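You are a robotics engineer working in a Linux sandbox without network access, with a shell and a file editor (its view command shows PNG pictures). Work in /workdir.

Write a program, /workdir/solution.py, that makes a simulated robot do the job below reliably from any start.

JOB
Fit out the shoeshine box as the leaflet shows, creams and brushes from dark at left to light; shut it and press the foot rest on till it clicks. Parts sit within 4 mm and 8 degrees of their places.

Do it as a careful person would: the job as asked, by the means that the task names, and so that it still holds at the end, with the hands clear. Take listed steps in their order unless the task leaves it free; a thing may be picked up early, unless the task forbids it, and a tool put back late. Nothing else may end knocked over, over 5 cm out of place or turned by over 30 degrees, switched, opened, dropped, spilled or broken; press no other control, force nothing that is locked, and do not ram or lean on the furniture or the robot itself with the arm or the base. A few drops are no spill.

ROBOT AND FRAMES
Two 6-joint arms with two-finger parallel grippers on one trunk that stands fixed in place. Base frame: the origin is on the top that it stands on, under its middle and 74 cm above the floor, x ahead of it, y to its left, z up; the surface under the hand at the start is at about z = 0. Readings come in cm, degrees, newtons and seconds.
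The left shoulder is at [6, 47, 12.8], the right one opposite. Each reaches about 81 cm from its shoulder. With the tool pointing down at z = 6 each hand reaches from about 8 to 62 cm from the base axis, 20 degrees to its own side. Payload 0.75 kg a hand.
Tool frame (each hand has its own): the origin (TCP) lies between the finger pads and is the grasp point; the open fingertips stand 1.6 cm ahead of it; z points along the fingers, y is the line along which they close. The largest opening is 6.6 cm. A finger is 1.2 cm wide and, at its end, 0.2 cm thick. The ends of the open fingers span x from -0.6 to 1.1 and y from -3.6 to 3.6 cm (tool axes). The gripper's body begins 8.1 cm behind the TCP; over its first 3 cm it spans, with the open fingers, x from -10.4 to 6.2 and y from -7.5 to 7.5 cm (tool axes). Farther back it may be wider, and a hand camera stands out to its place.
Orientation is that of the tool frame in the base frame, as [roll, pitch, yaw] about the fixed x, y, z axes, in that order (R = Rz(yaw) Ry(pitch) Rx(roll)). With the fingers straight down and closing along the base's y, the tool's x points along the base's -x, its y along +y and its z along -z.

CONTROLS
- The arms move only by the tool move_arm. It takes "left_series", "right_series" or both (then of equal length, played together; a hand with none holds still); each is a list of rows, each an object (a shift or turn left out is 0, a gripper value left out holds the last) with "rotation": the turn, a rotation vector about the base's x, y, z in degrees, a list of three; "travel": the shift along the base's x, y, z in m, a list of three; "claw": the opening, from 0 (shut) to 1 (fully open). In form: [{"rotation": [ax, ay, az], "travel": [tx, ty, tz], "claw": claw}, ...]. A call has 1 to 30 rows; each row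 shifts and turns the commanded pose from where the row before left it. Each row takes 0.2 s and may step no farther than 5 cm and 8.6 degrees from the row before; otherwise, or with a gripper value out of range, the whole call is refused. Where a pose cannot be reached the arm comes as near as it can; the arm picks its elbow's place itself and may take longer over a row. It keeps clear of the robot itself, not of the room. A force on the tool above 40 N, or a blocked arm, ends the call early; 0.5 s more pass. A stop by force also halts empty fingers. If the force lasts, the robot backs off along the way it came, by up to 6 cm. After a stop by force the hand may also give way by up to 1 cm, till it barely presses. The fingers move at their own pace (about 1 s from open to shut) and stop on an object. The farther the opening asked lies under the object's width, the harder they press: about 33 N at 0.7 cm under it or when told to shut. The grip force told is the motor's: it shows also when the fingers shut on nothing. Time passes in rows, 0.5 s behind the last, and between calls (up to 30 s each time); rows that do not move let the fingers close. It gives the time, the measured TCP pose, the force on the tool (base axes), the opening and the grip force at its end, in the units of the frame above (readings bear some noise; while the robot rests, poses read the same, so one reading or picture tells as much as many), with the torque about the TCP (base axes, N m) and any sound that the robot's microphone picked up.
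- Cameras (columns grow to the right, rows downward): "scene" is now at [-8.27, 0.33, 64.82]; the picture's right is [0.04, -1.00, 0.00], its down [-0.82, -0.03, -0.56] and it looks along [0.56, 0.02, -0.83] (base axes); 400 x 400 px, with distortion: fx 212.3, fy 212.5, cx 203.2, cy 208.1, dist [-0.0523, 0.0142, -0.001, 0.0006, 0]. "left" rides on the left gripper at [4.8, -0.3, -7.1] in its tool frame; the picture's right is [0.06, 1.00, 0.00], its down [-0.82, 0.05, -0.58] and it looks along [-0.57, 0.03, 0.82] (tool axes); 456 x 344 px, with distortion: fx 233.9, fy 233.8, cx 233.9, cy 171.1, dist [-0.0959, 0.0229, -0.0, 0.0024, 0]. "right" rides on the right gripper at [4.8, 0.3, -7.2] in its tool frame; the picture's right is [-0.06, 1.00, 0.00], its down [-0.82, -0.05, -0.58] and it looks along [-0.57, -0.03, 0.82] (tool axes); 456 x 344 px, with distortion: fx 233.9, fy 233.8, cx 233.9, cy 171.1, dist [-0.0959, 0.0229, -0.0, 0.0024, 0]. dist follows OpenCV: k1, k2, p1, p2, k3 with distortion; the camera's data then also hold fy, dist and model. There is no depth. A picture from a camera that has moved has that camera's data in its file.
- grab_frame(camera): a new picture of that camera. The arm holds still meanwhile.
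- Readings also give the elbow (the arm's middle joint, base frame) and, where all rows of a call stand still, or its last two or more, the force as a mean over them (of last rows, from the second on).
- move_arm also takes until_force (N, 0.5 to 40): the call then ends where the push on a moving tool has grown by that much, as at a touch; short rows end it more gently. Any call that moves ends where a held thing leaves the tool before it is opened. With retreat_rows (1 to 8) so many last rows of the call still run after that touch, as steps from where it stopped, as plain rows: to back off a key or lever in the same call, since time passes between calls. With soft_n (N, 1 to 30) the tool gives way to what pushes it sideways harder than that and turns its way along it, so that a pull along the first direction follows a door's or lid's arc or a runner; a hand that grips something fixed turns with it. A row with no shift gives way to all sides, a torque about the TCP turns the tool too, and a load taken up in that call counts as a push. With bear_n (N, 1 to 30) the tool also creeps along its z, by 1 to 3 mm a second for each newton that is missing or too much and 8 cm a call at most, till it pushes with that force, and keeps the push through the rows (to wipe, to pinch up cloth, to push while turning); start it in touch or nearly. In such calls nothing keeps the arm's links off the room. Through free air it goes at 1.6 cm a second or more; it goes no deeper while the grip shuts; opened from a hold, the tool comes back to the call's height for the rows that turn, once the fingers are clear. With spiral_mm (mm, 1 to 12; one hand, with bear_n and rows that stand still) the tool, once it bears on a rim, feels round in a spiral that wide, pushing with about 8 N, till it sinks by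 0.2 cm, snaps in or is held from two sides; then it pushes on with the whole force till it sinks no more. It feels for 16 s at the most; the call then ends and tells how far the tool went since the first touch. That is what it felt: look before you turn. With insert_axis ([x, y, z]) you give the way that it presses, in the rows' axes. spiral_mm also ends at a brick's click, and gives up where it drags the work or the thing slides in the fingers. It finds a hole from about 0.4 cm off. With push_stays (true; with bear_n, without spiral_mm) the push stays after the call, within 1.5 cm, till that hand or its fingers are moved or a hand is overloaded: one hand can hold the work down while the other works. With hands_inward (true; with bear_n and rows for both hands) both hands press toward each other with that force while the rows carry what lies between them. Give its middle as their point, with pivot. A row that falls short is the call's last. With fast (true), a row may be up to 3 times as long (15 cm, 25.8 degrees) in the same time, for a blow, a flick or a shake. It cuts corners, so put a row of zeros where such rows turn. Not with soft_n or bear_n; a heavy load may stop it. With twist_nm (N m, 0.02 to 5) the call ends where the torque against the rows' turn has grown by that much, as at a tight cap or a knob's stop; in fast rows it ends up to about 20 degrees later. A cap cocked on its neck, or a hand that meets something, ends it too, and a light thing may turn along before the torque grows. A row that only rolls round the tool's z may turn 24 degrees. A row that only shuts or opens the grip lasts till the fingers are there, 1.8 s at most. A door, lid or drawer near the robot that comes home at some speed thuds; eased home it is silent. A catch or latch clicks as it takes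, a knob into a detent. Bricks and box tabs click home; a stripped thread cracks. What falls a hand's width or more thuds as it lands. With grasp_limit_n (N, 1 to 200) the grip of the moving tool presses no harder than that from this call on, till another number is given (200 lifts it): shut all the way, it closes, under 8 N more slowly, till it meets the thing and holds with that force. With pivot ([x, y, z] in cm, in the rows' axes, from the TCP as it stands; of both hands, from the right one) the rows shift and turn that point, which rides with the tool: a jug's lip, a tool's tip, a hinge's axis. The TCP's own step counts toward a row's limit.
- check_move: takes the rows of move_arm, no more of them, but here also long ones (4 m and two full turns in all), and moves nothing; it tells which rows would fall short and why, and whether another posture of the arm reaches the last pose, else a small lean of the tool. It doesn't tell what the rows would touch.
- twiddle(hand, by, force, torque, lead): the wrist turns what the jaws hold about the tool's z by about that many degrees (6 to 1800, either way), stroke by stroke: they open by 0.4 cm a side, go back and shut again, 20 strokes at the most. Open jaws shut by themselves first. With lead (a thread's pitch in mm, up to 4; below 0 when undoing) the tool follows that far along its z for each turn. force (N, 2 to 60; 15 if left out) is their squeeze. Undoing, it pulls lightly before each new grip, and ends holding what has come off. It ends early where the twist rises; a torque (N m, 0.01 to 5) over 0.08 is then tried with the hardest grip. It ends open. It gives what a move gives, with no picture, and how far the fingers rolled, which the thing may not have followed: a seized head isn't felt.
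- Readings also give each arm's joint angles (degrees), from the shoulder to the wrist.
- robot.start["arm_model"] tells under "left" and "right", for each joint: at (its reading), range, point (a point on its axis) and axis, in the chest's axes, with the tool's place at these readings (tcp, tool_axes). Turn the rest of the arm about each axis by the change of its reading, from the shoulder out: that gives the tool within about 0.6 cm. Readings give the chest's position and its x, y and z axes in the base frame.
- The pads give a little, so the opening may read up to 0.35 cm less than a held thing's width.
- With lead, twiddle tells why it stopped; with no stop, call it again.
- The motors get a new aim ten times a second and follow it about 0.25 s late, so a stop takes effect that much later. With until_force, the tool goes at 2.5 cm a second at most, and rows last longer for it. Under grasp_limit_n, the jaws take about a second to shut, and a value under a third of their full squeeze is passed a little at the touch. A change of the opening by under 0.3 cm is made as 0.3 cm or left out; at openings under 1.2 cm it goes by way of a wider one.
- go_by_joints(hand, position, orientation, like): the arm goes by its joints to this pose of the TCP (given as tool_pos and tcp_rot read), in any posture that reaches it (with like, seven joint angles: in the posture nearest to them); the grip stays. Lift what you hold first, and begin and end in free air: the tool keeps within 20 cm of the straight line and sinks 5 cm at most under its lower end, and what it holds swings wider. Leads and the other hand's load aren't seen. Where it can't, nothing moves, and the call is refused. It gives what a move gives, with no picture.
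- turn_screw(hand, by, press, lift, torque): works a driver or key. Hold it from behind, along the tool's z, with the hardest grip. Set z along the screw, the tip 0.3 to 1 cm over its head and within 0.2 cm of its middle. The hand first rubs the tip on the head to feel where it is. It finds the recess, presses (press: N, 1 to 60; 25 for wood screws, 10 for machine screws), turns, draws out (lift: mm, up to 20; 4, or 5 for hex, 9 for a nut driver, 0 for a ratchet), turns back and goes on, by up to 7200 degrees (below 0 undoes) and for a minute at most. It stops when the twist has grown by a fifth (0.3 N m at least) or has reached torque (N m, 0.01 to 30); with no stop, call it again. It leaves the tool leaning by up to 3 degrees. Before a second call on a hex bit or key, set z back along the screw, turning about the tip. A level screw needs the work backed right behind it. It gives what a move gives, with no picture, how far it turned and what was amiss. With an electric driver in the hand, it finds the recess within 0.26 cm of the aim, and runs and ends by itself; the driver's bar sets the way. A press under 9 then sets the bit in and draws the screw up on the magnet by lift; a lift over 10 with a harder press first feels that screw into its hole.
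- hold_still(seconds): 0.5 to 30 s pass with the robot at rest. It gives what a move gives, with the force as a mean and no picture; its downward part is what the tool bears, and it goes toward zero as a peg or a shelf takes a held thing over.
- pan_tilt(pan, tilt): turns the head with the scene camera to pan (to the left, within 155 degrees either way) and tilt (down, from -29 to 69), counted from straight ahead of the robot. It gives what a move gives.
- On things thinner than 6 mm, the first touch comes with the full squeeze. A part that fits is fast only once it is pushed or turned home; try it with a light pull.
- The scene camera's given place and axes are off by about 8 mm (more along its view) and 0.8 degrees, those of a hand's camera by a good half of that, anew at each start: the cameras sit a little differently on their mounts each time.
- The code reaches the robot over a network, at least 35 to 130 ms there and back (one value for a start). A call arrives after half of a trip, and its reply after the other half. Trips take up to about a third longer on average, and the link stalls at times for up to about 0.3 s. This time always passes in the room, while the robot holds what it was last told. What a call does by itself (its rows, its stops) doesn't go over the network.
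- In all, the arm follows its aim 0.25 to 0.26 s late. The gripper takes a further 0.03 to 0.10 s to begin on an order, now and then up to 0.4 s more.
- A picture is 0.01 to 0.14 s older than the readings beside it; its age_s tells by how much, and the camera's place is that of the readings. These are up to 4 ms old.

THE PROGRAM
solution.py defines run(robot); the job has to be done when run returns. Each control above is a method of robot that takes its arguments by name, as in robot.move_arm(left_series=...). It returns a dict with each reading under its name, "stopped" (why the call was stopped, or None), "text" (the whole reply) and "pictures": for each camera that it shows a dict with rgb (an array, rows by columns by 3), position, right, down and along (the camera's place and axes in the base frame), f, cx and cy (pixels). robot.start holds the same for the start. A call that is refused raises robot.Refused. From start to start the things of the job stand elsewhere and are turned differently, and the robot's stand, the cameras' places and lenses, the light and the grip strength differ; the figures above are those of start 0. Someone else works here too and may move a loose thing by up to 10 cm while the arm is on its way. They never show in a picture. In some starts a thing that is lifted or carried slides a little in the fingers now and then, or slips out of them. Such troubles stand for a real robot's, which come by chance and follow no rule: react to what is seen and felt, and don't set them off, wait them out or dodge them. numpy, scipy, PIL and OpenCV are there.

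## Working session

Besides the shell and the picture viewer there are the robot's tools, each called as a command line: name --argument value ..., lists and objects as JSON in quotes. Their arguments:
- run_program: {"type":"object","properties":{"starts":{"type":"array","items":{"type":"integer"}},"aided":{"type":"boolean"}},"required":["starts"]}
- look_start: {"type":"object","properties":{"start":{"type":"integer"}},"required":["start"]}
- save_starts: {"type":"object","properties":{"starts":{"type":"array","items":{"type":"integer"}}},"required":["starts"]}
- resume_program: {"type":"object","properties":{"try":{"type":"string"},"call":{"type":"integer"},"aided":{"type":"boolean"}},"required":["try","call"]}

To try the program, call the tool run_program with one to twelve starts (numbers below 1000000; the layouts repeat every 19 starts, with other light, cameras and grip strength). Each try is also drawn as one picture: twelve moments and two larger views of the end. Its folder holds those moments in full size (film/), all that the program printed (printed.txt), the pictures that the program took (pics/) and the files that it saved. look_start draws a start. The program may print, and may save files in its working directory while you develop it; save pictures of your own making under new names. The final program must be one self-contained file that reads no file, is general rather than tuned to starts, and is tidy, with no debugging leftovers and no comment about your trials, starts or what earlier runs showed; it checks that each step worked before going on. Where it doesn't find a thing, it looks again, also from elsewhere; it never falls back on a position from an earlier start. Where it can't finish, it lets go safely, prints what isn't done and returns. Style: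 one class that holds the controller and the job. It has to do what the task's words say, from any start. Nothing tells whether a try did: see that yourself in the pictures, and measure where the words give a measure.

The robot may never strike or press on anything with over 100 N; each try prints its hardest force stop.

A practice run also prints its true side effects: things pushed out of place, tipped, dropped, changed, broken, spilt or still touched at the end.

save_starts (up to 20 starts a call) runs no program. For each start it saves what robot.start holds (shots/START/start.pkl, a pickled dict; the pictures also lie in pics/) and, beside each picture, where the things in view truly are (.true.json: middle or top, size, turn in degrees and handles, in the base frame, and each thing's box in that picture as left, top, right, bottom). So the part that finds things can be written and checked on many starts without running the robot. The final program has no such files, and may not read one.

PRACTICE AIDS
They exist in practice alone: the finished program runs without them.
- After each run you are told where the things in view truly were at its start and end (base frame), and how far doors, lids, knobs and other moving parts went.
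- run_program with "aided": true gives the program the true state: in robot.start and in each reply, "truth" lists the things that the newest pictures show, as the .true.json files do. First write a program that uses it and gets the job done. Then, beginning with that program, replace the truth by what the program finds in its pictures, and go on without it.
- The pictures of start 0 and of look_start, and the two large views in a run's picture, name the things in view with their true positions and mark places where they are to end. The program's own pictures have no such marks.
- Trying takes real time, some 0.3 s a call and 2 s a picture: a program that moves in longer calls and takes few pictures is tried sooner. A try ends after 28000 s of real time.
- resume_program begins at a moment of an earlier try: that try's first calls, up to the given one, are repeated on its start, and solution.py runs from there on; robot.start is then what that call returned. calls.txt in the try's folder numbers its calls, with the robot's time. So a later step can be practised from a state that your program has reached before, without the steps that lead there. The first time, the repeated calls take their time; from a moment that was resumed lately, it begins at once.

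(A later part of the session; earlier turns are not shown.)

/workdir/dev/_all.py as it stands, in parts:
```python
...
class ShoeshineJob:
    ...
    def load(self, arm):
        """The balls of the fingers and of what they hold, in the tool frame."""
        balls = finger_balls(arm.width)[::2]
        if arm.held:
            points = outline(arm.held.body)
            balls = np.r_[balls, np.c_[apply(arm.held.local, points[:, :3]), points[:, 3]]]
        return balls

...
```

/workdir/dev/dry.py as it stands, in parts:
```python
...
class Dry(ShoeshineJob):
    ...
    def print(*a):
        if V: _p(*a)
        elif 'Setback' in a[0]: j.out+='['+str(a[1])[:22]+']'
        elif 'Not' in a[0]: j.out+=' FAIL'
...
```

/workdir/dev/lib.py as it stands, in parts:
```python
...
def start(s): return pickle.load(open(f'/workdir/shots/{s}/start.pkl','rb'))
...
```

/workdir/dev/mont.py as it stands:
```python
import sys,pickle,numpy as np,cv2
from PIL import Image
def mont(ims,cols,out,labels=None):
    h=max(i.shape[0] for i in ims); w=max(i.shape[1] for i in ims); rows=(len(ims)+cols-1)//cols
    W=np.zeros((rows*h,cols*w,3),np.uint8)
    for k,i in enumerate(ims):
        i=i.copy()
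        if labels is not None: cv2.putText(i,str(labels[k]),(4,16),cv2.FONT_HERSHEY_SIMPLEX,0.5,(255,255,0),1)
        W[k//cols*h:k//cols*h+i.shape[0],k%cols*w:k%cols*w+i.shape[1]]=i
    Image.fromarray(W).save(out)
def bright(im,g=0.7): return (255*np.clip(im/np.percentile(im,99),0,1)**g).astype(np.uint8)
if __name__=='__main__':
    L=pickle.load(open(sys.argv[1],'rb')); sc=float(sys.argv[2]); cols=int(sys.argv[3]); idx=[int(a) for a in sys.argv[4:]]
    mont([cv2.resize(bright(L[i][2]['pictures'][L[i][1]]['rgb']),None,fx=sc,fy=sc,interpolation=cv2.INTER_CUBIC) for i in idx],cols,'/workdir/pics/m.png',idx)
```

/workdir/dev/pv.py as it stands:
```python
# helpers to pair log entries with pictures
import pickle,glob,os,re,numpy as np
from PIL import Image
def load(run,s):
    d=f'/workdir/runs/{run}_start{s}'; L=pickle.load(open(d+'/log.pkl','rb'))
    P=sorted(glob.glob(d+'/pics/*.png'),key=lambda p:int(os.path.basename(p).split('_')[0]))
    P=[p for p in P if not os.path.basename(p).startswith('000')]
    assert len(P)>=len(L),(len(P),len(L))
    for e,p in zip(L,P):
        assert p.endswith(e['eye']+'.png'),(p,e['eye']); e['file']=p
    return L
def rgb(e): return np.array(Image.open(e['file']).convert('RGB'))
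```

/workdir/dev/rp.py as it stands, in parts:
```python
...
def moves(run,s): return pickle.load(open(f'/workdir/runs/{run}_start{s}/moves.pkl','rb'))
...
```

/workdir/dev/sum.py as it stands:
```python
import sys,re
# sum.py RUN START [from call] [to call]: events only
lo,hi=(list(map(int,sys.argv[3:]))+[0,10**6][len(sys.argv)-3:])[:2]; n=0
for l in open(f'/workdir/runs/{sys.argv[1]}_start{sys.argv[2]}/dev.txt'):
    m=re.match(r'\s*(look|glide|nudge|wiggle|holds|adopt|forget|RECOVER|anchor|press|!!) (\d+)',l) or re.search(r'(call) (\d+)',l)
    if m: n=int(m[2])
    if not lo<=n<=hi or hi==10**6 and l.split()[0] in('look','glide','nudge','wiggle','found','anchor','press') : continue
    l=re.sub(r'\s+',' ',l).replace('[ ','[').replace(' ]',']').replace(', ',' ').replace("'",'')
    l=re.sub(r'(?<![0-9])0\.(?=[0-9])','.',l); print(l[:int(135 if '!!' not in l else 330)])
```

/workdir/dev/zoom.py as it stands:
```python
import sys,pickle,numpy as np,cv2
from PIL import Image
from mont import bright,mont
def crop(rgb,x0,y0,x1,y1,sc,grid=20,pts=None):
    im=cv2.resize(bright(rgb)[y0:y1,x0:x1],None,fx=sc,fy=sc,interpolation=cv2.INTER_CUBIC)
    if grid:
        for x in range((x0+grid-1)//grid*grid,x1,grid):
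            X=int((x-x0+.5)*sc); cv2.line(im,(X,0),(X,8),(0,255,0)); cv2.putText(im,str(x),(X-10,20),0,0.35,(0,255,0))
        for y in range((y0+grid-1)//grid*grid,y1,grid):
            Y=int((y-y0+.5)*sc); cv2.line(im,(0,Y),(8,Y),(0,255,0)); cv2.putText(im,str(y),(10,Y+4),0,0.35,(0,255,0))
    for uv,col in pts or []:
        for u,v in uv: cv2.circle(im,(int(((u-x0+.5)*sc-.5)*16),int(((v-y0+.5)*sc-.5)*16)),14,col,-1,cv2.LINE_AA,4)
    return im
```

```bash
cd /workdir && sed -n 250,490p src/h_skill.py
```

```text
        if np.any(rules.entries):
            self.glide(arm, self.aim(thing, step, entry, rules.gate + 1.4))
        return True

    def lower(self, thing, step, release):
        """Lower a part that has room around its seat; False if it has slid too far in the fingers."""
        arm, drop, planned = thing.parent, release[2, 3], thing.local
        for height in (4, 1.3):
            self.glide(arm, self.aim(thing, step, release, drop + height))
            self.look_with_both(arm, thing)
            if not self.still_fits(thing, step, release, planned):
                return self.withdraw(thing, step)
        for _ in range(4):
            error = (self.aim(thing, step, release, drop) - arm.pose)[:3, 3]
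            if error[2] < -0.2:
                self.nudge(arm, error * (0.7, 0.7, 0.9))
        return True

    def withdraw(self, thing, step):
        """Lift a held part clear of its seat again."""
        self.lift(thing.parent, max(self.rise_for(step) - self.heights(thing, step).min(), 1))
        self.loosen(thing, self.stray(thing))
        self.look_with_both(thing.parent, thing)
        return False

    def work_in(self, thing, step, release):
        """Get a part into its groove or hole, or False if it slides; further tries aim a little to the side."""
        planned = thing.local
        for attempt in range(4):
            aside = turn(2, self.random.uniform(0, 360)) @ X * 0.06 * attempt
            if self.feel_in(thing, step, shifted(release, aside)):
                return True
            if self.tilt(thing, step, release) > 8 or not self.still_fits(thing, step, release, planned):
                return self.withdraw(thing, step)
        self.withdraw(thing, step)
        raise RuntimeError(f"the {thing.kind} does not go in")

    def tilt(self, thing, step, release):
        return angle_between(self.place_of(thing)[:3, 2], (self.seat_of(step) @ release)[:3, 2])

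    def feel_in(self, thing, step, release):
        """Wiggle a part down under a light push; tells whether it went in."""
        arm, gate, drop = thing.parent, HANDLING[thing.kind].gate, release[2, 3]
        self.glide(arm, self.aim(thing, step, release, gate + 1.5))
        self.look_with_both(arm, thing)
        if self.tilt(thing, step, release) > 8:
            return False
        self.glide(arm, self.aim(thing, step, release, gate + 1.0))
        self.nudge(arm, (self.aim(thing, step, release, gate + 0.6) - arm.pose)[:3, 3] * 0.7)
        push, stalls, inside, heights = 0.0, 0, False, self.heights(thing, step)
        while stalls < (2 if inside else 5) and not (inside and heights.mean() < drop + 0.35):
            depth = min(PUSH, max(heights.mean() - drop, 0) + (0.2 if inside else 0.8))
            self.wiggle(arm, self.aim(thing, step, release, heights.mean() - depth + push))
            progress = heights.mean() - self.heights(thing, step).mean()
            push, stalls = max(depth - progress, 0), stalls + (progress < 0.3)
            if not inside and (self.heights(thing, step).max() < gate + 0.35 or progress < 0.3):
                self.jostle(thing)
                self.look_with_both(arm, thing)
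                if self.tilt(thing, step, release) > 8 or not thing.quality and stalls > 2:
                    return False
            heights = self.heights(thing, step)
            wedged = stalls > 1 and heights.max() < gate - 0.35 and heights.min() < gate - 1.2
            inside |= bool(thing.quality) and (heights.max() < max(gate - 0.65, 0.25) or wedged)
        if push > heights.mean() - drop + 0.3:
            self.nudge(arm, (push - heights.mean() + drop) * Z)
        self.jostle(thing)
        return inside

    def unsettle(self, thing):
        """A part that has been let go may have shifted; only one in a groove or hole may stick."""
        sticks = bool(HANDLING[thing.kind].gate)
        self.loosen(thing, spread((0.15, 0.15, 0.4, 1.5, 1.5, 1.5) if sticks else (0.2, 0.2, 0.03, 0.3, 0.3, 2)))

    def let_go(self, thing, step, release):
        """Open the fingers and lift them clear; the part is expected to sink onto its seat."""
        arm, (_, support, place) = thing.parent, STEPS[step]
        clear = self.aim(thing, step, release, self.rise_for(step))
        local = inv(self.seat_of(step)) @ self.place_of(thing)
        if HANDLING[thing.kind].gate:
            local = shifted(release, -release[:3, 3])
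        seated = place @ at(*local[:2, 3], 0, np.degrees(np.arctan2(local[1, 0], local[0, 0])))
        opening = self.opening_for(arm.pose, arm.width + 0.1, self.bodies(thing))
        arm.held, thing.step = None, step
        self.reset(thing, self.thing(support), seated, np.zeros((6, 6)))
        self.unsettle(thing)
        self.set_opening(arm, opening)
        self.lift(arm, (clear - arm.pose)[2, 3])
        self.look_with_both(arm, thing)

    def press(self, thing, spot, depth):
        """Push straight down on a spot of a thing with shut fingertips, till it clicks or by some depth."""
        leans = turn(2, np.arange(0, 360, 20))[:, None] @ turn(1, 180 - np.arange(0, 50, 7))
        leans = (leans.reshape(-1, 1, 3, 3) @ turn(2, np.arange(0, 360, 30))).reshape(-1, 3, 3)
        tools = pose(leans, apply(self.place_of(thing), spot)[0]) @ at(*-TIP)
        costs = np.array([reach_cost(arm, [shifted(tools, h * Z) for h in (0.8, 4)], 1, self.bodies(thing), (0.1, 1))
                          + posture_cost(solve(arm, shifted(tools, -depth * Z))) for arm in self.arms])
        costs += 0.05 * angle_between(leans[:, :, 2], -Z) + self.whim(costs)
        if np.isinf(costs.min()):
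            raise RuntimeError(f"no way to press on the {thing.kind}")
        side, k = np.unravel_index(costs.argmin(), costs.shape)
        arm, tool = self.arms[side], inv(self.place_of(thing)) @ tools[k]
        self.draw_back(arm)
        self.park(arm.other)
        self.set_opening(arm, 2)
        self.travel(arm, solve(arm, shifted(self.place_of(thing) @ tool, 4 * Z)))
        self.look(arm.eye, thing)
        self.set_opening(arm, 0)
        for height in (1.5, 0.5):
            self.glide(arm, shifted(self.place_of(thing) @ tool, height * Z))
        pushed = -0.5
        while pushed < depth and not self.clicked:
            self.nudge(arm, -0.5 * Z)
            pushed += 0.5
        self.nudge(arm, (pushed + 4) * Z)
        self.loosen(thing, spread((0.05, 0.05, 0.4, 1.5, 1.5, 0.5)))
        self.loosen(self.thing("box"), spread((0.15, 0.15, 0, 0, 0, 0.6)))

    # --------------------------------------------------------------- the job

    def misplacement(self, thing):
        """How far a part is off its seat, as a share of what is allowed."""
        rules = HANDLING[thing.kind]
        T = inv(self.seat_of(thing.step)) @ self.place_of(thing)
        T = T @ rules.turns[np.argmax((T @ rules.turns)[:, 0, 0])]
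        error = (apply(T, thing.body.centre)[0] - thing.body.centre) * (1, 1, 0.8)
        return max(norm(error) / (0.45 if rules.gate else 0.3), norm(twist(T)[3:] * (1, 1, len(rules.turns) < 3)) / 7)

    def sits_well(self, thing):
        """Whether a part is seen on its seat; if not at once, it is looked at from elsewhere."""
        sights = 0
        for attempt in range(3):
            sights += bool(thing.quality)
            if thing.quality and self.misplacement(thing) < 1:
                return True
            if attempt < 2:
                self.unsettle(thing)
                self.go_and_see(self.seat_of(thing.step)[:3, 3] + thing.body.centre, thing)
        if not sights:
            self.forget(thing)
            raise RuntimeError(f"the {thing.kind} is not on its seat")
        return self.misplacement(thing) < 1

    def see_home(self, thing):
        """Check a part that has been let go; press it down if it sticks, or if it has to click."""
        well = self.sits_well(thing)
        heights = self.heights(thing, thing.step)
        if thing.kind == "foot rest" and heights.max() < 0.9:
            if not self.clicked:
                self.press(thing, np.array([0, 0, 2.1]), 5.5)
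            if not self.clicked:
                raise RuntimeError("the foot rest has not clicked")
            well = True
        elif not well and heights.mean() > 0.3 and heights.max() < HANDLING[thing.kind].gate - 0.1:
            end = foot_corners(thing.body)[heights.argmax()] * (0, 0.5 * ("divider" in thing.kind), 0)
            self.press(thing, end + 2 * thing.body.centre * Z, heights.max() + 1.5)
            thing.quality = None
            well = self.sits_well(thing)
        if not well and (self.misplacement(thing) > 1.5 or self.setbacks < 2
                         and np.isfinite(self.plan_pick(thing, thing.step, self.place_of(thing)).cost)):
            thing.step = None
            raise RuntimeError(f"the {thing.kind} does not sit right")

    def inspect(self, steps):
        """Look the parts of some steps over once more; a step whose part has shifted is taken up again."""
        parts, box = [thing for thing in self.things if thing.step in steps], self.place_of(self.thing("box"))
        for thing in parts:
            self.unsettle(thing)
        for side in (-7, 7):
            self.go_and_see(apply(box, np.array([0, side, 4]))[0])
        self.done -= {thing.step for thing in parts if self.misplacement(thing) > 1.2}

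    def do_step(self, step):
        thing = next((t for t in self.things if t.step == step), None)
        if thing is None:
            held = [arm.held for arm in self.arms if arm.held]
            thing = held[0] if held else self.pick_up(step)
            self.deliver(thing, step)
        self.see_home(thing)
        self.done.add(step)
        if self.inspections and self.done >= set(self.inspections[0]):
            self.inspect(self.inspections.pop(0))

    def recover(self):
        """Get the hands clear and find out where things are."""
        if len(self.things) == 1:
            self.raise_arms()
        for arm in sorted(self.arms, key=lambda each: each.held is not None):
            self.draw_back(arm)
        for arm in sorted(self.arms, key=lambda each: each.held is not None):
            self.park(arm)
        if not self.surveyed:
            return self.survey()
        for thing in self.things[1:]:
            self.loosen(thing, 0.1 * self.stray(thing))
        self.look(self.head)
        self.take_stock()

    def work(self):
        in_order = False
        while len(self.done) < len(STEPS):
            try:
                if not in_order or self.in_doubt():
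                    self.recover()
                in_order = False
                self.do_step(min(set(range(len(STEPS))) - self.done))
                in_order, self.setbacks = True, 0
            except self.troubles as trouble:
                print("Setback:", trouble)
                in_order, self.setbacks = False, self.setbacks + 1
                if self.setbacks > SETBACKS:
                    return

    def withdraw_hands(self):
        """Set down whatever is still held, and bring both hands clear."""
        for _ in range(3):
            try:
                for arm in self.arms:
                    self.draw_back(arm)
                for arm in self.arms:
                    if arm.held:
                        self.set_down(arm)
                        self.draw_back(arm)
                for arm in self.arms:
                    self.park(arm)
                return
            except self.troubles as trouble:
                print("Setback:", trouble)

    def run(self):
        self.work()
        self.withdraw_hands()
        left = [kind for step, (kind, _, _) in enumerate(STEPS) if step not in self.done]
        print("Not in place: " + ", ".join(left) if left else "The shoeshine box is fitted out.")


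def run(robot):
    ShoeshineJob(robot).run()
```

```bash
cd /workdir && cp -r src dev/src_ctx7 && ls runs | tail -8 && ls runs/018_start27 | head -40 && sed -n 430,450p runs/018_start27/calls.txt | cut -c1-330; cat dev/rp.py; cat dev/ed.py
```

```text
017_start15
017_start16
018_start17
018_start18
018_start19
018_start21
018_start27
018_start32
calls.txt
ckpt169.pkl
ckpt176.pkl
ckpt213.pkl
ckpt217.pkl
ckpt224.pkl
ckpt273.pkl
ckpt31.pkl
ckpt347.pkl
ckpt374.pkl
ckpt404.pkl
ckpt415.pkl
ckpt423.pkl
ckpt433.pkl
ckpt437.pkl
ckpt441.pkl
ckpt446.pkl
ckpt451.pkl
ckpt455.pkl
ckpt462.pkl
ckpt466.pkl
ckpt470.pkl
ckpt474.pkl
ckpt87.pkl
dev.txt
film
film.png
log.pkl
moves.pkl
pics
printed.txt
solution.py
430 776.1 s move_arm
431 777.5 s move_arm
432 778.8 s move_arm
433 780.2 s move_arm
434 782.4 s move_arm
435 786.7 s go_by_joints
436 790.3 s move_arm
437 790.4 s grab_frame
438 794.1 s move_arm
439 798.0 s move_arm
440 798.0 s grab_frame
441 798.5 s grab_frame
442 804.8 s move_arm
443 808.2 s move_arm
444 808.2 s grab_frame
445 810.1 s move_arm
446 813.0 s move_arm
447 817.5 s go_by_joints
448 820.5 s move_arm
449 820.5 s grab_frame
450 823.7 s move_arm
exec(open('/workdir/dev/lib.py').read())
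from pv import load,rgb
ALL={**SHAPES,**{'+'+k:v for k,v in STANDS.items()}}
def unname(n): return STANDS[n[1:]] if n[0]=='+' else shape(SHAPES[n[1:]].solids+STANDS[n[1:]].solids) if n[0]=='*' else SHAPES[n]
def restore(run,s,n):
    job=ShoeshineJob.__new__(ShoeshineJob); job.__dict__=pickle.load(open(f'/workdir/runs/{run}_start{s}/ckpt{n}.pkl','rb'))
    for t in job.nodes:
        if hasattr(t,'body'): t.body=unname(t.body)
    return job
def moves(run,s): return pickle.load(open(f'/workdir/runs/{run}_start{s}/moves.pkl','rb'))
def entry(run,s,n,_c={}):
    if (run,s) not in _c: _c[run,s]=load(run,s)
    return min(_c[run,s],key=lambda e:abs(e['n']-n))
def entry_cam(e): return camera({**e['pic'],'rgb':rgb(e)})
def entry_items(e,without=()):
    W=inv(e['C']); items=[(unname(b),T) for i,(k,b,T,f) in enumerate(e['things']) if i not in without]
    for n,(q,w,P,F,U,*_) in zip(HANDS,e['arms']):
        g=.06 if n==e['eye'] else .25
        b=[(fingers_shape(round(w,1),g),P),(link_shape(PALM,3*g),P),(link_shape(FOREARM,6*g),F),(link_shape(UPPER_ARM,6*g),U)]
        items+=b[:1] if n==e['eye'] else b
    return [(b,W@T) for b,T in items]
def overlay(e,kinds,box=None,sc=2,gamma=1.0):
    cam=entry_cam(e); pts=[]
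    for i,(k,b,T,q) in enumerate(e['things']):
        if k in kinds: pts.append((trace(cam,unname(b),inv(e['C'])@T,entry_items(e,[i])).pixel,(0,255,0)))
    im=(255*(rgb(e)/255.)**gamma).astype(np.uint8)
    return crop(im,*(box or (0,0,im.shape[1],im.shape[0])),sc,0,pts)
NAMES={'black brush':'black shine brush','cream brush':'cream shine brush','black cream':'black shoe cream','brown cream':'brown shoe cream','white cream':'white shoe cream','long divider':'long divider','lid':'shoeshine lid','foot rest':'foot rest','shoe horn':'shoe horn','dauber':'round dauber','short divider':'short divider'}
def true_boxes(L):
    """true box pose per entry (carried on from the last sight)"""
    B=at(47,-.5,.9); out=[]
    for e in L:
        T={t['name']:t for t in e['truth'] or []}
        if 'shoeshine box' in T: t=T['shoeshine box']; B=at(*t['centre'][:2],.9,t['yaw']-90)@at(0,-.3)
        elif 'long divider' in T and abs(T['long divider']['centre'][2]-3.7)<.05: t=T['long divider']; B=at(*t['centre'][:2],.9,t['yaw']-90)
        out.append(B)
    return out
def est(e,kind): return [(i,T,q) for i,(k,b,T,q) in enumerate(e['things']) if k==kind]
import glob
def rep(old,new,count=1):
    hits=[f for f in sorted(glob.glob('/workdir/src/*.py')) if old in open(f).read()]
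    assert len(hits)==1,(hits,old[:80])
    s=open(hits[0]).read(); assert count==0 or s.count(old)==count,(s.count(old),old[:80])
    open(hits[0],'w').write(s.replace(old,new))
def between(a,b,new):
    hits=[f for f in sorted(glob.glob('/workdir/src/*.py')) if a in open(f).read()]
    assert len(hits)==1,(hits,a[:80])
    s=open(hits[0]).read(); assert s.count(a)==1,a; i=s.index(a); j=s.index(b,i+1) if b else len(s)
    open(hits[0],'w').write(s[:i]+new+s[j:])
```

```bash
cd /workdir && python3 dev/sum.py 018 27 415 470 | cut -c1-260
```

```text
 !! 415 move_arm stopped in row 6 (left hand): the held thing left the tool; the commanded pose is now the measured one stopped in row 6 (left hand): the held thing left the tool; the commanded pose is now the measured one [[2.8 .7 -1.2] [2.1 .6 1.2]] 
 forget 415 black brush [63. 37.1 4.3 -.2 -.5 .3] 
## Setback: the black brush has slipped out of the fingers 
 at take_in < send < drive < lift < pick_up < do_step < work 
RECOVER 415 
 anchor 416 left [.04 -1.4 -.86 -.39 .04 .08] [.01 -1.48 -.77 -.69 .07 .08] 
 look 418 scene box .66 | None None bad: [] 
 look 421 left box None | None None bad: [] 
 adopt 421 left black brush [64.9 38.3 2.2 .6 -80.5 .6] q.59 g2.8 sh1.00 sc68 
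 look 423 left box .81 | q .60 [65.01 38.34 2.06 .93 -80.71 .49] bad: [] 
STEP 7 black brush call 423 clock 762.2 cpu 101 
 plan left 8.81 p[63.4 39.1 3.2] z[.01 -.87 -.5] cam[-.2 .5 -.9] [9. 62. 45. -59. 89. 98.] 
 look 426 scene box .66 | None None bad: [] 
 look 427 left box .59 | q .34 [64.65 38.37 2.19 3.21 -80.71 1.07] bad: [] 
 look 429 left box .67 | q .00 [64.64 38.36 2.17 3.19 -80.68 1.04] bad: [black brush] 
 !! 433 move_arm stopped in row 4 (left hand): the force on the tool passed its limit at 41 N (the readings are from after the stop); the commanded pose is now the measured one stopped in row 4 (left hand): the force on the tool passed its limit at 41 N (the r
## Setback: the left arm was stopped: stopped in row 4 (left hand): the force on the tool passed its limit at 41 N (the readings are fr
 at send < nudge < take_hold < pick_up < do_step < work 
RECOVER 433 
 anchor 435 left [.32 -.55 -.74 -.34 .23 -.07] [-.06 -.74 1.39 -.71 -.28 .23] 
 look 437 scene box .66 | None None bad: [] 
STEP 7 black brush call 437 clock 790.3 cpu 106 
 plan left 8.84 p[62.9 41.8 3.5] z[-0. -.75 -.66] cam[-.2 .6 -.7] [10. 58. 45. -48. 89. 94.] 
 look 440 scene box .66 | None None bad: [] 
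 adopt 441 left cream brush [54. 36.8 .9 .2 0. 179.6] q.49 g2.8 sh.99 sc64 
 look 441 left box .00 | q .00 [64.7 38.31 2.17 3.24 -80.61 1.08] bad: [board box lid dauber foot rest cream brush black brush] 
## Setback: not where it was: cream brush dauber lid 
 at check_scene < take_hold < pick_up < do_step < work 
RECOVER 441 
 look 444 scene box .66 | None None bad: [] 
 !! 446 move_arm None left hand out of reach approached as far as the arm can: row 11 (row 11: joint 6 at its end (1 is at the shoulder); short by .7 cm and 2.0 degrees) [[.8 .3 2.0] [.1 .4 -.4]] 
## Setback: the left arm was stopped: out of reach 
 at send < drive < travel < go_and_see < take_stock < recover < work 
RECOVER 446 
 anchor 447 left [.25 -1.75 -1.06 -.16 .17 .18] [-.18 -.59 -.83 .01 .04 -.31] 
 look 449 scene box .66 | None None bad: [] 
 look 451 left box .64 | q .58 [56.59 20.97 .89 -.01 -.03 -18.15] bad: [] 
STEP 7 black brush call 451 clock 823.7 cpu 115 
 plan left 8.75 p[62.3 41.7 3.4] z[.04 -.85 -.52] cam[-.2 .5 -.8] [12. 58. 52. -58. 88. 100.] 
 look 454 scene box .66 | None None bad: [] 
 adopt 455 left black brush [66.9 35.8 1.4 -38.9 -74.4 -49.6] q.51 g.6 sh.80 sc21 
 look 455 left box .49 | q .00 [66.92 35.82 1.45 -38.89 -74.4 -49.59] bad: [black brush] 
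## Setback: not where it was: black brush 
 at check_scene < take_hold < pick_up < do_step < work 
RECOVER 455 
 look 457 scene box .66 | None None bad: [] 
 adopt 460 left black brush [65.3 38. 1.5 3.4 -80.7 -.1] q.65 g2.8 sh.94 sc87 
 look 460 left box .83 | q .00 [65.33 37.99 1.52 3.36 -80.65 -.12] bad: [black brush] 
 forget 460 black brush [65.3 38. 1.5 3.4 -80.7 -.1] 
 adopt 460 left black brush [63.2 37.9 4.1 -.6 179.4 .8] q.61 g2.7 sh1.00 sc78 
 look 462 left box .81 | q .63 [63.23 37.93 4.05 -.22 178.3 .8] bad: [] 
STEP 7 black brush call 462 clock 843.6 cpu 120 
## Setback: no way to get the black brush to its place 
 at pick_up < do_step < work 
RECOVER 462 
 look 464 scene box .66 | None None bad: [] 
 look 466 left box None | q .51 [63.23 38.28 4.07 -1.1 177.97 .53] bad: [dauber] 
STEP 7 black brush call 466 clock 851.2 cpu 122 
## Setback: no way to get the black brush to its place 
 at pick_up < do_step < work 
RECOVER 466 
 look 468 scene box .66 | None None bad: [] 
 look 470 left box .82 | q .64 [63.2 38.01 4.06 -.58 177.69 .53] bad: [] 
STEP 7 black brush call 470 clock 859.0 cpu 125 
## Setback: no way to get the black brush to its place 
 at pick_up < do_step < work 
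RECOVER 470 
```

```bash
cd /workdir && grep -l "left the tool\|slipped" runs/*/dev.txt runs/*/printed.txt 2>/dev/null; for f in runs/01[3-8]*/dev.txt; do echo "$f steps: $(grep -c '^STEP' $f) holds: $(grep -c '^ holds' $f) $(grep -h 'left the tool' $f | cut -c1-40 | tr '\n' ';')"; done; cat dev/lib.py | head -30; cat dev/pv.py
```

```text
runs/018_start18/dev.txt
runs/018_start19/dev.txt
runs/018_start27/dev.txt
runs/018_start18/printed.txt
runs/018_start19/printed.txt
runs/018_start27/printed.txt
runs/013_start0/dev.txt steps: 1 holds: 2 
runs/013_start1/dev.txt steps: 4 holds: 9 
runs/013_start2/dev.txt steps: 1 holds: 2 
runs/013_start3/dev.txt steps: 4 holds: 9 
runs/014_start0/dev.txt steps: 11 holds: 22 
runs/014_start1/dev.txt steps: 11 holds: 22 
runs/014_start2/dev.txt steps: 1 holds: 2 
runs/014_start3/dev.txt steps: 4 holds: 9 
runs/014_start4/dev.txt steps: 2 holds: 6 
runs/014_start5/dev.txt steps: 1 holds: 2 
runs/015_start1/dev.txt steps: 5 holds: 8 
runs/015_start2/dev.txt steps: 2 holds: 3 
runs/015_start3/dev.txt steps: 2 holds: 1 
runs/015_start4/dev.txt steps: 4 holds: 7 
runs/015_start5/dev.txt steps: 2 holds: 1 
runs/015_start6/dev.txt steps: 1 holds: 2 
runs/015_start7/dev.txt steps: 4 holds: 6 
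runs/015_start8/dev.txt steps: 1 holds: 2 
runs/016_start10/dev.txt steps: 2 holds: 2 
runs/016_start9/dev.txt steps: 2 holds: 2 
runs/017_start11/dev.txt steps: 16 holds: 21 
runs/017_start12/dev.txt steps: 16 holds: 22 
runs/017_start13/dev.txt steps: 17 holds: 25 
runs/017_start14/dev.txt steps: 18 holds: 22 
runs/017_start15/dev.txt steps: 4 holds: 4 
runs/017_start16/dev.txt steps: 5 holds: 8 
runs/018_start17/dev.txt steps: 14 holds: 23 
runs/018_start18/dev.txt steps: 3 holds: 5   !! 42 move_arm stopped in row 5 (right;
runs/018_start19/dev.txt steps: 9 holds: 12 
runs/018_start21/dev.txt steps: 14 holds: 20 
runs/018_start27/dev.txt steps: 16 holds: 16   !! 415 move_arm stopped in row 6 (left;
runs/018_start32/dev.txt steps: 20 holds: 36 
import sys,pickle,json,time,glob,os
_src=''.join(open(f).read() for f in sorted(glob.glob('/workdir/src/[a-y]_*.py')))
open('/workdir/dev/_all.py','w').write(_src)
exec(compile(_src,'/workdir/dev/_all.py','exec'))
from zoom import crop
from mont import mont
np.set_printoptions(precision=2,suppress=True,linewidth=220)
def start(s): return pickle.load(open(f'/workdir/shots/{s}/start.pkl','rb'))
def truth(s): return json.load(open(f'/workdir/shots/{s}/pics/000_scene.true.json'))['things']
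LAYOUT=[('table',0,0,0,0),('board',50.5,3.85,0,0),('box',47,-.5,.9,0),('lid',50.5,-29.8,.9,90),('long divider',63,-1,.9,0),('short divider',39,21,.9,90),('short divider',39,26,.9,90),('short divider',39,31,.9,90),('black cream',49,30.5,.9,0),('brown cream',49,38.5,.9,0),('white cream',49,22.5,.9,0),('black brush',63.2,37.5,.9,0),('cream brush',56,37.5,.9,0),('dauber',56.5,21,.9,0),('dauber',56.5,27,.9,0),('shoe horn',39,39,.9,0),('foot rest',63.3,23.1,.9,0)]
def leaflet(s):
    t=[t for t in truth(s) if 'leaflet' in t['name']][0]; return at(*t['centre'][:2],0,t['yaw']-90)
def layout(s): return [(k,at(*v)) for k,*v in LAYOUT]+[('leaflet',leaflet(s))]
def draw(rgb,fits,box=None,sc=1):
    pts=[]
    for f in fits:
        if f is not None: e=f.edges; pts+=[(e.pixel[e.found>0.4],(0,255,0)),(e.pixel[e.found<=0.4],(255,0,255))]
    return crop(rgb,*(box or (0,0,rgb.shape[1],rgb.shape[0])),sc,0,pts)
# helpers to pair log entries with pictures
import pickle,glob,os,re,numpy as np
from PIL import Image
def load(run,s):
    d=f'/workdir/runs/{run}_start{s}'; L=pickle.load(open(d+'/log.pkl','rb'))
    P=sorted(glob.glob(d+'/pics/*.png'),key=lambda p:int(os.path.basename(p).split('_')[0]))
    P=[p for p in P if not os.path.basename(p).startswith('000')]
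    assert len(P)>=len(L),(len(P),len(L))
    for e,p in zip(L,P):
        assert p.endswith(e['eye']+'.png'),(p,e['eye']); e['file']=p
    return L
def rgb(e): return np.array(Image.open(e['file']).convert('RGB'))
```

```bash
cd /workdir/dev && cat > s1.py <<'E'
from rp import *
A=[]
for s in (17,18,19,21,27,32):
    M=moves('018',s)
    for m in M: A.append((s,m[0],m[1],m[6],m[7],m[8]))
L=np.array([a[4] for a in A]); E=np.array([a[5] for a in A]); ok=np.array([a[0] in(17,21) for a in A])
np.set_printoptions(precision=2,suppress=True,linewidth=200)
print('lead ok runs',np.percentile(L[ok],[0,1,50,99,100],axis=0))
print('err ok runs',np.percentile(np.abs(E[ok]),[50,90,99,100],axis=0))
for a in A:
    if np.abs(a[5]).max()>2.2: print(a)
E
python3 s1.py | head -50
```

```text
lead ok runs [[-0.63 -2.33 -1.95 -1.66 -1.4  -1.82]
 [-0.5  -2.15 -1.73 -1.05 -1.02 -0.87]
 [ 0.06 -1.   -0.59 -0.03 -0.02  0.  ]
 [ 0.63 -0.11  0.88  0.64  0.73  0.84]
 [ 0.98  0.1   1.72  1.8   0.89  1.51]]
err ok runs [[0.12 0.26 0.28 0.17 0.27 0.21]
 [0.36 0.83 0.86 0.46 0.7  0.55]
 [0.61 1.34 1.63 1.32 1.14 1.34]
 [1.15 1.45 1.93 1.7  1.5  1.71]]
(18, 138, 'left', 1.0, array([ 0.46, -3.68, -3.71, -1.26,  0.06, -0.97]), array([ 0.29, -2.72, -2.67, -1.27,  0.1 , -1.15]))
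(18, 141, 'left', 1.0, array([-0.12, -1.14,  1.05,  0.56, -0.95, -0.15]), array([-0.58,  2.54,  4.75,  1.83, -1.02,  0.81]))
(18, 144, 'right', 3.0, array([ 1.94, -3.55,  5.81, -0.12, -0.93, -0.03]), array([ 0.92, -3.29,  7.82,  0.22, -1.2 , -0.97]))
(18, 162, 'right', 3.0, array([ 1.3 , -1.67,  4.77,  2.89, -3.13,  0.73]), array([-1.11,  1.68, -0.65,  3.32, -2.43,  0.07]))
(18, 164, 'right', 3.0, array([ 0.59, -4.17,  6.  ,  2.65, -2.17, -0.07]), array([-0.71, -2.51,  1.53, -0.23,  0.96, -0.8 ]))
(18, 176, 'right', 3.0, array([ 1.69, -0.14,  2.41,  2.51, -1.59, -1.01]), array([ 0.67,  3.44, -3.59,  0.53, -0.06, -0.98]))
(18, 178, 'right', 3.0, array([ 1.49, -1.59,  5.23,  3.27, -3.61,  0.87]), array([-0.2 , -1.45,  2.82,  0.77, -2.02,  1.88]))
(18, 182, 'right', 3.0, array([ 0.37, -6.  ,  6.  ,  3.01, -6.  , -1.2 ]), array([-1.03, -5.32,  6.55, -0.37, -0.72, -1.39]))
(18, 185, 'right', 3.0, array([ 0.34, -6.  ,  6.  ,  3.09, -5.8 , -1.06]), array([-0.02, -0.29,  4.03,  0.08,  0.19,  0.14]))
(18, 189, 'right', 3.0, array([ 0.67, -4.04,  6.  ,  2.93, -5.35, -1.02]), array([ 0.33,  1.96,  2.84, -0.15,  0.44,  0.04]))
(18, 191, 'right', 3.0, array([ 1.06, -6.  ,  6.  ,  2.54, -6.  , -6.  ]), array([  0.39,  -9.94,  22.79,  -0.39, -11.26,  -6.2 ]))
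(19, 168, 'right', 1.0, array([ 0.05, -2.51,  2.15,  0.15, -1.64, -0.1 ]), array([-0.13, -1.41,  2.43,  0.15, -1.51, -0.04]))
(19, 169, 'right', 3.0, array([-0.37, -0.69, -0.51,  0.33, -0.19, -0.34]), array([-0.42,  1.82, -2.66,  0.19,  1.45, -0.24]))
(19, 218, 'left', 1.0, array([-4.61,  1.44,  0.64,  0.44, -0.29,  0.21]), array([-2.32,  0.72,  1.09,  0.28,  0.25, -1.24]))
(19, 221, 'left', 1.0, array([-0.07, -0.5 ,  0.18, -0.31,  0.32,  0.19]), array([ 4.54, -1.95, -0.46, -0.74,  0.61, -0.02]))
(19, 225, 'right', 1.0, array([ 2.16, -2.58,  0.33, -0.7 ,  1.66,  0.13]), array([ 2.25, -1.5 ,  1.54, -0.52,  1.42, -1.12]))
(19, 228, 'right', 3.0, array([ 4.65, -2.99, -0.25, -4.89,  2.48,  4.1 ]), array([ 2.48, -0.41, -0.59, -4.18,  0.82,  3.97]))
(19, 239, 'right', 3.0, array([ 4.9 , -4.26,  5.13, -5.27, -4.62,  5.56]), array([ 0.26, -1.27,  5.39, -0.39, -7.1 ,  1.45]))
(19, 241, 'right', 3.0, array([ 4.88, -6.  ,  6.  , -5.32, -4.04,  4.6 ]), array([-0.02, -3.42,  2.45, -0.05,  0.58, -0.96]))
(19, 258, 'right', 3.0, array([ 2.87, -1.56, -1.79, -6.  ,  0.95,  6.  ]), array([-2.01,  4.45, -7.79, -1.44,  4.99,  2.29]))
(19, 268, 'right', 3.0, array([ 2.76, -2.34,  0.31, -1.56,  0.39,  0.39]), array([ 0.28, -0.96,  2.41,  4.44, -1.2 , -5.5 ]))
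(19, 278, 'right', 3.0, array([ 4.72, -3.03,  0.41, -5.43,  1.81,  4.11]), array([ 1.96, -0.69,  0.1 , -3.86,  1.42,  3.72]))
(19, 281, 'right', 3.0, array([ 2.64,  0.45, -1.01,  2.72,  4.14, -3.02]), array([-2.08,  3.49, -1.42,  8.15,  2.33, -7.14]))
(19, 294, 'right', 3.0, array([ 4.25, -3.43,  0.93, -4.52,  1.68,  3.43]), array([ 1.68, -3.48,  1.25, -7.13, -2.5 ,  6.89]))
(19, 298, 'right', 3.0, array([ 5.22, -1.32,  0.88, -6.  , -1.27,  6.  ]), array([ 0.97,  2.11, -0.04, -2.85, -2.95,  3.46]))
(19, 311, 'right', 3.0, array([ 3.74, -6.  ,  6.  , -3.37, -6.  ,  2.26]), array([-1.13, -5.82, 10.35,  2.63, -8.85, -3.74]))
(19, 317, 'right', 3.0, array([ 4.33, -5.07,  6.  , -6.  , -4.75,  6.  ]), array([ 0.59,  0.92,  0.52, -3.19,  1.25,  4.42]))
(19, 321, 'right', 1.0, array([ 4.54, -5.82,  6.  , -6.  , -5.82,  5.82]), array([-0.06, -0.47,  2.83, -0.08, -0.86, -0.18]))
(19, 322, 'right', 3.0, array([ 6.  , -6.  ,  6.  , -6.  , -2.54,  5.62]), array([ 1.54, -0.54,  0.18, -1.39,  3.27, -0.2 ]))
(27, 430, 'left', 1.0, array([-0.09, -0.08, -0.04,  1.83, -0.34,  0.61]), array([0.05, 1.31, 0.22, 2.57, 0.13, 0.42]))
(27, 434, 'left', 1.0, array([-0.06, -0.74,  1.39, -0.71, -0.28,  0.23]), array([ 0.03, -0.67,  1.43, -2.53,  0.06, -0.38]))
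(32, 823, 'left', 3.0, array([-0.2 , -0.71, -1.8 , -0.08,  0.7 ,  0.22]), array([-0.12,  1.8 , -2.47,  0.58,  1.02, -0.05]))
```

```bash
cd /workdir/dev && cat > s2.py <<'E'
import re,glob,collections
S=collections.defaultdict(list)
for f in sorted(glob.glob('/workdir/runs/018*/dev.txt')):
    step=None; ph=None; prev=None; s=f.split('start')[1][:2]
    for l in open(f):
        if l.startswith('STEP'): step=int(l.split()[1]); ph=None
        if l.startswith(' put'): ph=l.split()[1]; seq=[]; S[step].append((s,seq))
        if l.startswith((' way','##',' plan','  sits')): ph=None
        m=re.match(r'  look (\d+) (\w+) box (\S+) \| q (\S+)',l)
        if m and ph: seq.append(('o' if m[2]==ph else 'W')+(m[4][1:] if m[4]!='None' else '-'))
for st in sorted(S):
    print('step',st)
    for s,seq in S[st][:7]: print('   ',s,' '.join(seq)[:200])
E
python3 s2.py
```

```text
step 0
    17 o.61 W.76 o.74 W.64 o.74 W.64 o.77 W.63 o.81 W.65 o.83 W.75 W.77 W.74
    18 o.68 W.71 o.73 W.81 o.85 W.68 o.89 W.63 o.90 W.63 o.88 W.62 o.88 W.62 o.74 W.80
    19 o.74 W.68 o.72 W.75 o.75 W.63 o.76 W.61 o.79 W.79
    21 o.62 W.68 o.66 W.72 o.72 W.60 o.71 W.61 o.80 W.79
    27 o.62 W.79 o.56 W.78 o.47 W.69 o.44 W.66 o.44 W.65 o.44 W.65 o.41 W.64 o.69 W.84
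    32 o.63 W.73 o.57 W.64 o.57 W.62 o.57 W.60 o.53 W.60 o.76 W.79
step 1
    17 o.46 W.60 o.43 W.64 o.47 W.76 o.46 W.77 o.47 W.76 o.61 W.79 o.78 W.78
    21 o.92 W.74 o.89 W.69 o- W.71 o- W.66 o- W.58 o- W.89
    27 o.41 W.47 o.52 W.56 o.61 W.71 o.60 W.70 o.58 W.72 o.76 W.67
    32 o.48 W.56 o.60 W.59 o.56 W.73 o.62 W.75 o.65 W.74 o.75 W.80
step 2
    17 o.43 W.71 o.48 W.77 o.64 W.55 o.63 W.55 o.85 W.47 o.80 W.67
    21 o.47 W.79 o.53 W.67 o.62 W.54 o.59 W.43 o.74 W.61
    27 o.78 W.67 o.81 W.76 o.73 W.72 o- W.70 o.68 W.78
    32 o.77 W.60 o.73 W.72 o.87 W.76 o.87 W.78 o.86 W.77 o.88 W.74 o.82 W.75
step 3
    17 o.74 W.73 o.86 W.67 o.79 W.45 o.87 W.45 o.90 W.68
    21 o.87 W.82 o.80 W.69 o.79 W.45 o- W.37 o.92 W.75
    27 o.78 W.52 o.83 W.74 o.94 W.79 o.87 W.71
    32 o.82 W.58
    32 o.69 W.69 o.81 W.66 o.81 W.72 o.80 W.73 o.78 W.75 o.73 W.73 o.75 W.75 o.76 W.79 o.73 W.63
    32 o.80 W.71 o.84 W.69 o.83 W.77 o.82 W.82 o.78 W.59
step 4
    17 o.87 W.82 o.81 W.83 o.62 W.84 o.59 W.67
    21 o.85 W.80 o.87 W.77 o.88 W.76 o.71 W.78
    27 o.87 W.83 o.77 W.79 o.62 W.81 o.65 W.66
    32 o.84 W.83 o.83 W.83 o.63 W.84 o.56 W.61
step 5
    17 o.86 W.69 o.85 W.74 o.86 W.76 o.80 W.77
    21 o.86 W.60 o.76 W.69 o.89 W.68 o.78 W.69
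    27 o.73 W.68 o.68 W.61 o.73 W.79 o.69 W.72
    32 o.84 W.80 o.73 W.78 o.84 W.74 o.61 W.65
step 6
    17 o.84 W.63 o.68 W.65 o.73 W.69 o.66 W.73
    21 o.81 W.52 o.70 W.62 o.76 W.64 o.69 W.60
    27 o.91 W.54 o.93 W.64 o.94 W.72 o.84 W.69
    32 o.89 W.55 o.94 W.60 o.95 W.73 o.90 W.64
step 7
    17 o.90 W.57 o.89 W.58 o.71 W.74 o.77 W.77
    21 o.88 W.59 o.81 W.55 o.78 W.74 o.84 W.75
    32 o.88 W.58
    32 o.79 W.60 o.81 W.65 o.78 W.73 o.74 W.78
step 8
    17 o.53 W.53 o.68 W.67 o.88 W.75 o.90 W.84
    21 o- W.56 o- W.62 o- W.71 o.94 W.88
    32 o.60 W.63 o.53 W.71 o.81 W.73 o.94 W.81
step 9
    17 o.72 W.67 o.72 W.74 o.76 W.73 o.76 W.73 o.76 W.75 o.73 W.72
    21 o.60 W.64 o.51 W.62 o.66 W.66 o.70 W.63 o.76 W.67
    32 o.65 W.64 o.68 W.60 o.73 W.61 o.75 W.58 o.74 W.57 o.72 W.61
step 10
    17 o.73 W.63 o.70 W.61 o.71 W.60 o.72 W.61 o.70 W.62 o.71 W.62 o.69 W.62 o.68 W.62 o.67 W.61 o.63 W.62 o.69 W.58 o.69 W.61 o.56 W.66 o.57 W.66
    21 o.74 W.61 o.69 W.58 o.69 W.52 o.70 W.55 o.69 W.55 o.52 W.60 o.55 W.57
    32 o.35 W.00 o.00 W.00 o.00 W.00 o.40 W.00 o.47 W.00 o.36 W.00
    32 o.52 W.00 o.36 W.00 o.40 W.00 o.36 W.00 o.35 W.00 o.36 W.00 o.36 W.00 o.38 W.00 o.36 W.00 o.43 W.00 o.38 W.00 o.35 W.00 o.37 W.00 o.39 W.00 o.39 W.00 o.42 W.00 o.40 W.00 o.61 W.00 o.44 W.00
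    32 o.50 W.00 o.55 W.00 o.46 W.00 o.45 W.00 o.55 W.00 W.00 W.00
step 11
    17 o.77 W.84 o.57 W.47 o.75 W.62 o.79 W.47 o.35 W.45
    21 o.63 W.77 o.67 W.36 o.57 W.44 o.51 W.00 o.60 W.46
step 12
    17 o.77 W.79 o.74 W.60 o.77 W.74 o.76 W.80 o.74 W.67 o- W.73
    21 o.76 W.82 o.58 W.62 o.66 W.62 o.60 W.63 o- W.61
step 13
    17 o.94 W.87 o.94 W.84 o.94 W.87 o.94 W.87 o- W.85
    21 o.90 W.86 o.94 W.87 o.94 W.87 o.95 W.87 o- W.84
```

```bash
cd /workdir/dev && cat > s3.py <<'E'
import re,glob,collections
S=collections.defaultdict(list)
for f in sorted(glob.glob('/workdir/runs/017*/dev.txt')+glob.glob('/workdir/runs/018*1[7]/dev.txt')+glob.glob('/workdir/runs/018*2[17]/dev.txt')):
    step=None; ph=None; s=f.split('start')[1][:2]
    for l in open(f):
        if l.startswith('STEP'): step=int(l.split()[1]); ph=None
        if l.startswith(' way'): ph=1; seq=[]; S[step].append(seq)
        if l.startswith((' put','##')): ph=None
        m=re.match(r'  look (\d+) (\w+) box (\S+) \| q (\S+)',l)
        if m and ph: seq.append((m[4][1:] if m[4]!='None' else '-'))
for st in sorted(S): print('step',st,' | '.join(' '.join(q) for q in S[st])[:420])
E
python3 s3.py; python3 -c "
import pickle; d=pickle.load(open('/workdir/shots/0/start.pkl','rb')); print([k for k in d])"; cat dry.py
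```

```text
step 0 .65 .78 .66 .69 | .76 .72 .63 .71 | .79 .67 .68 .64 | .69 .82 .76 .71 | .73 .83 .74 .72 | .85 .77 .76 .73 | .89 .85 .80 .84 | .81 .83 .74 .68 | .80 .71 .63 .67
step 1 .59 - .86 .85 | .62 - - .73 | .82 .68 .67 .77 | .68 - .69 .81 | .71 - - - | .75 .63 .64 .49 | .65 - .87 .82 | .77 - - - | .78 .61 .66 - | .67 - - .85 | .74 - - - | .87 .68 .61 .73 | - .52 .00 - | .49 .69 .74 .67 | .67 .81 - .71 | .90 .55 .58 .79 | .64 .82 .67 .81 | .63 - - - | .81 .66 .44 .55 | .77 .79 .88 .87 | .68 - - - | .87 .83 .63 .87 | .62 .65 .86 .70 | .71 .00 .00 - | .79 .62 .53 .75
step 2 .79 .79 .79 .87 | .77 - .84 .87 | .54 .46 .60 .70
step 3 .70 .68 .73 .66 | .70 .73 .64 .79 | .81 .74 .69 .85 | .87 .93 .68 .73
step 4 .65 .74 .72 .70 | .67 .69 .63 .63 | .72 .73 .68 .71 | .68 .69 .59 .59 | .54 .54 .51 .58 | .71 .80 .73 .62 | .67 .65 .69 .71 | .65 .59 .62 .58 | .65 .85 .83 .68 | .74 .65 .64 .76 | .54 .66 .66 .56 | .73 .62 .63 .71 | .86 .80 .83 .81 | .79 .82 .75 .82 | .87 .77 .81 .78 | .87 .76 .81 .79 | .77 .83 .71 .81 | .87 .79 .84 .72 | .84 .74 .70 .79 | .78 .63 .63 .75 | .78 .83 .88 .65
step 5 .64 .73 .66 .87 | .56 .71 .65 .65 | .70 .57 .65 .72
step 7 .63 .62 .50 .54 | .50 .51 .71 .56 | .72 .44 .70 .71 | .58 .59 .00 .50 | .00 .54 .50 .44 | .42 .58 .50 .44 | .00 .54 .46 .58 | .45 .76 .81 .52 | .88 .46 .52 .00 | .44 .83 .82 .40 | .75 .65 .68 .64 | .65 .85 .95 .50 | .68 - - .73 | .55 .69 .76 .43 | .51 | .77 .45 .46 .58 | .51 | .53 .57 .61 .48 | .59 .71 .72 .69 | .77 .66 .74 .68 | .66 .86 .85 .72
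step 13 - - - .82 | - - - .79
['stopped', 'text', 'clock', 'left_tool_pos', 'left_tcp_rot', 'left_wrist_force', 'left_ft_torque', 'left_gripper_width', 'left_gripper_force', 'left_joint angles', 'left_elbow', 'right_tool_pos', 'right_tcp_rot', 'right_wrist_force', 'right_ft_torque', 'right_gripper_width', 'right_gripper_force', 'right_joint angles', 'right_elbow', 'chest position', 'chest axes', 'head pan, tilt', 'pictures', 'arm_model']
# dry.py STARTS... : planning only, with true poses and a perfect robot. env V=1 verbose
exec(open('/workdir/dev/lib.py').read())
V=os.environ.get('V'); JIT=float(os.environ.get('JIT',0))
class Fake:
    class Refused(Exception): pass
    def __init__(s,n):
        s.start=start(n); s.T={h:tool_reading(s.start,h) for h in HANDS}; s.w={h:6.61 for h in HANDS}; s.t=0; s.n=0; s.hold=0
    def out(s):
        s.t+=.5; s.n+=1; o=dict(stopped=None,text='')
        for h in HANDS: o.update({h+'_tcp_rot':Rotation.from_matrix(s.T[h][:3,:3]).as_euler('xyz',degrees=True),h+'_tool_pos':s.T[h][:3,3],h+'_gripper_width':s.w[h]})
        return o
    def go_by_joints(s,hand,position,orientation,like):
        s.T[hand]=pose(Rotation.from_euler('xyz',orientation,degrees=True).as_matrix(),position); return s.out()
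    def pan_tilt(s,**k): return s.out()
    def move_arm(s,**k):
        for h in HANDS:
            for r in k.get(h+'_series',[]):
                s.t+=.2; s.T[h]=pose(motion(np.r_[0,0,0,r.get('rotation',[0,0,0])])[:3,:3]@s.T[h][:3,:3],s.T[h][:3,3]+100*np.array(r.get('travel',[0,0,0])))
                if 'claw' in r: s.w[h]=r['claw']*6.61 or s.hold
        return s.out()
PLAY=PLAY*0+1e-6
def desc(T): return 'p%s z%s'%(T[:3,3].round(1),T[:3,2].round(2))
class Dry(ShoeshineJob):
    def look(s,eye,last=None):
        s.pics+=1
        for t in s.things: t.quality=.7
    def survey(s):
        r=np.random.default_rng(s.n)
        for k,T in sorted(layout(s.n)[1:],key=lambda e:e[0]!='board'):
            T=T@at(*r.normal(size=2)*JIT,0,r.normal()*JIT*2)
            s.add_thing(k,SHAPES[k],T,np.zeros((6,6))).sure=True
            if k in STANDS: s.add_thing('stand',STANDS[k],T,np.zeros((6,6)))
        s.surveyed=True
    def take_stock(s):
        for t in s.nodes:
            if getattr(t,'lost',0): s.add_thing(t.kind,t.body,None,None); t.parent,t.local=None,t.was; t.sure=True
        for t in s.things: t.sure=True
    def forget(s,t): t.was=s.place_of(t); t.was[2,3]=.9; super().forget(t)
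    def take_hold(s,p):
        s.robot.hold=p.width; s.out+=p.arm.name[0].upper(); s.costs.append(p.cost)
        if V: print('  take',p.arm.name,'%.2f'%p.cost,desc(s.place_of(p.thing)@p.tool),solve(p.arm,s.place_of(p.thing)@p.tool).round())
        return super().take_hold(p)
    def feel_in(s,t,step,rel): s.glide(t.parent,s.aim(t,step,rel,HANDLING[t.kind].gate+1.5)); s.glide(t.parent,s.aim(t,step,rel,rel[2,3])); return True
    def let_go(s,t,step,rel):
        if V: print('  put',t.parent.name,twist(rel),desc(t.parent.pose),t.parent.angles.round())
        s.out+='(%.1f%s)'%(s.costs[0],'' if rel[2,3]<.35 else ' d%.1f'%rel[2,3]); super().let_go(t,step,rel); t.local=STEPS[step][2]@rel@inv(rel)
    def press(s,*a): s.robot.hold=0; s.pressing=True; super().press(*a); s.clicked=True; s.pressing=False
    def do_step(s,step):
        s.out+=' %d:'%step; s.costs=[]; s.now=step
        if V: print('STEP',step)
        super().do_step(step)
    def send(s,arm,commands):
        if s.surveyed and not s.pressing:
            u,f,t=links(arm,np.array(commands)); B=s.bodies(arm.held)
            r=arm_clearance(B,u,f).min(); p=clearance(B,t,PALM_BALLS,3).min()
            if r<s.room[0]: s.room[:2]=r,s.now
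            if p<s.room[2]: s.room[2:]=p,s.now
        super().send(arm,commands)
    def watch_from(s,arm,*a):
        q=arm.angles; super().watch_from(arm,*a)
        if norm(q-arm.angles)<1e-6: s.out+='!w'
_p=print
for n in map(int,sys.argv[1:]):
    j=Dry(Fake(n)); j.n=n; j.out=''; j.pics=0; j.room=[9,0,9,0]; j.now=0; j.pressing=False; t0=time.time()
    def print(*a):
        if V: _p(*a)
        elif 'Setback' in a[0]: j.out+='['+str(a[1])[:22]+']'
        elif 'Not' in a[0]: j.out+=' FAIL'
    j.run(); _p(n,j.out,'| arm %.1f@%d palm %.1f@%d'%tuple(j.room),'t',round(j.robot.t),'pics',j.pics,'cpu',round(time.time()-t0),flush=True)
```

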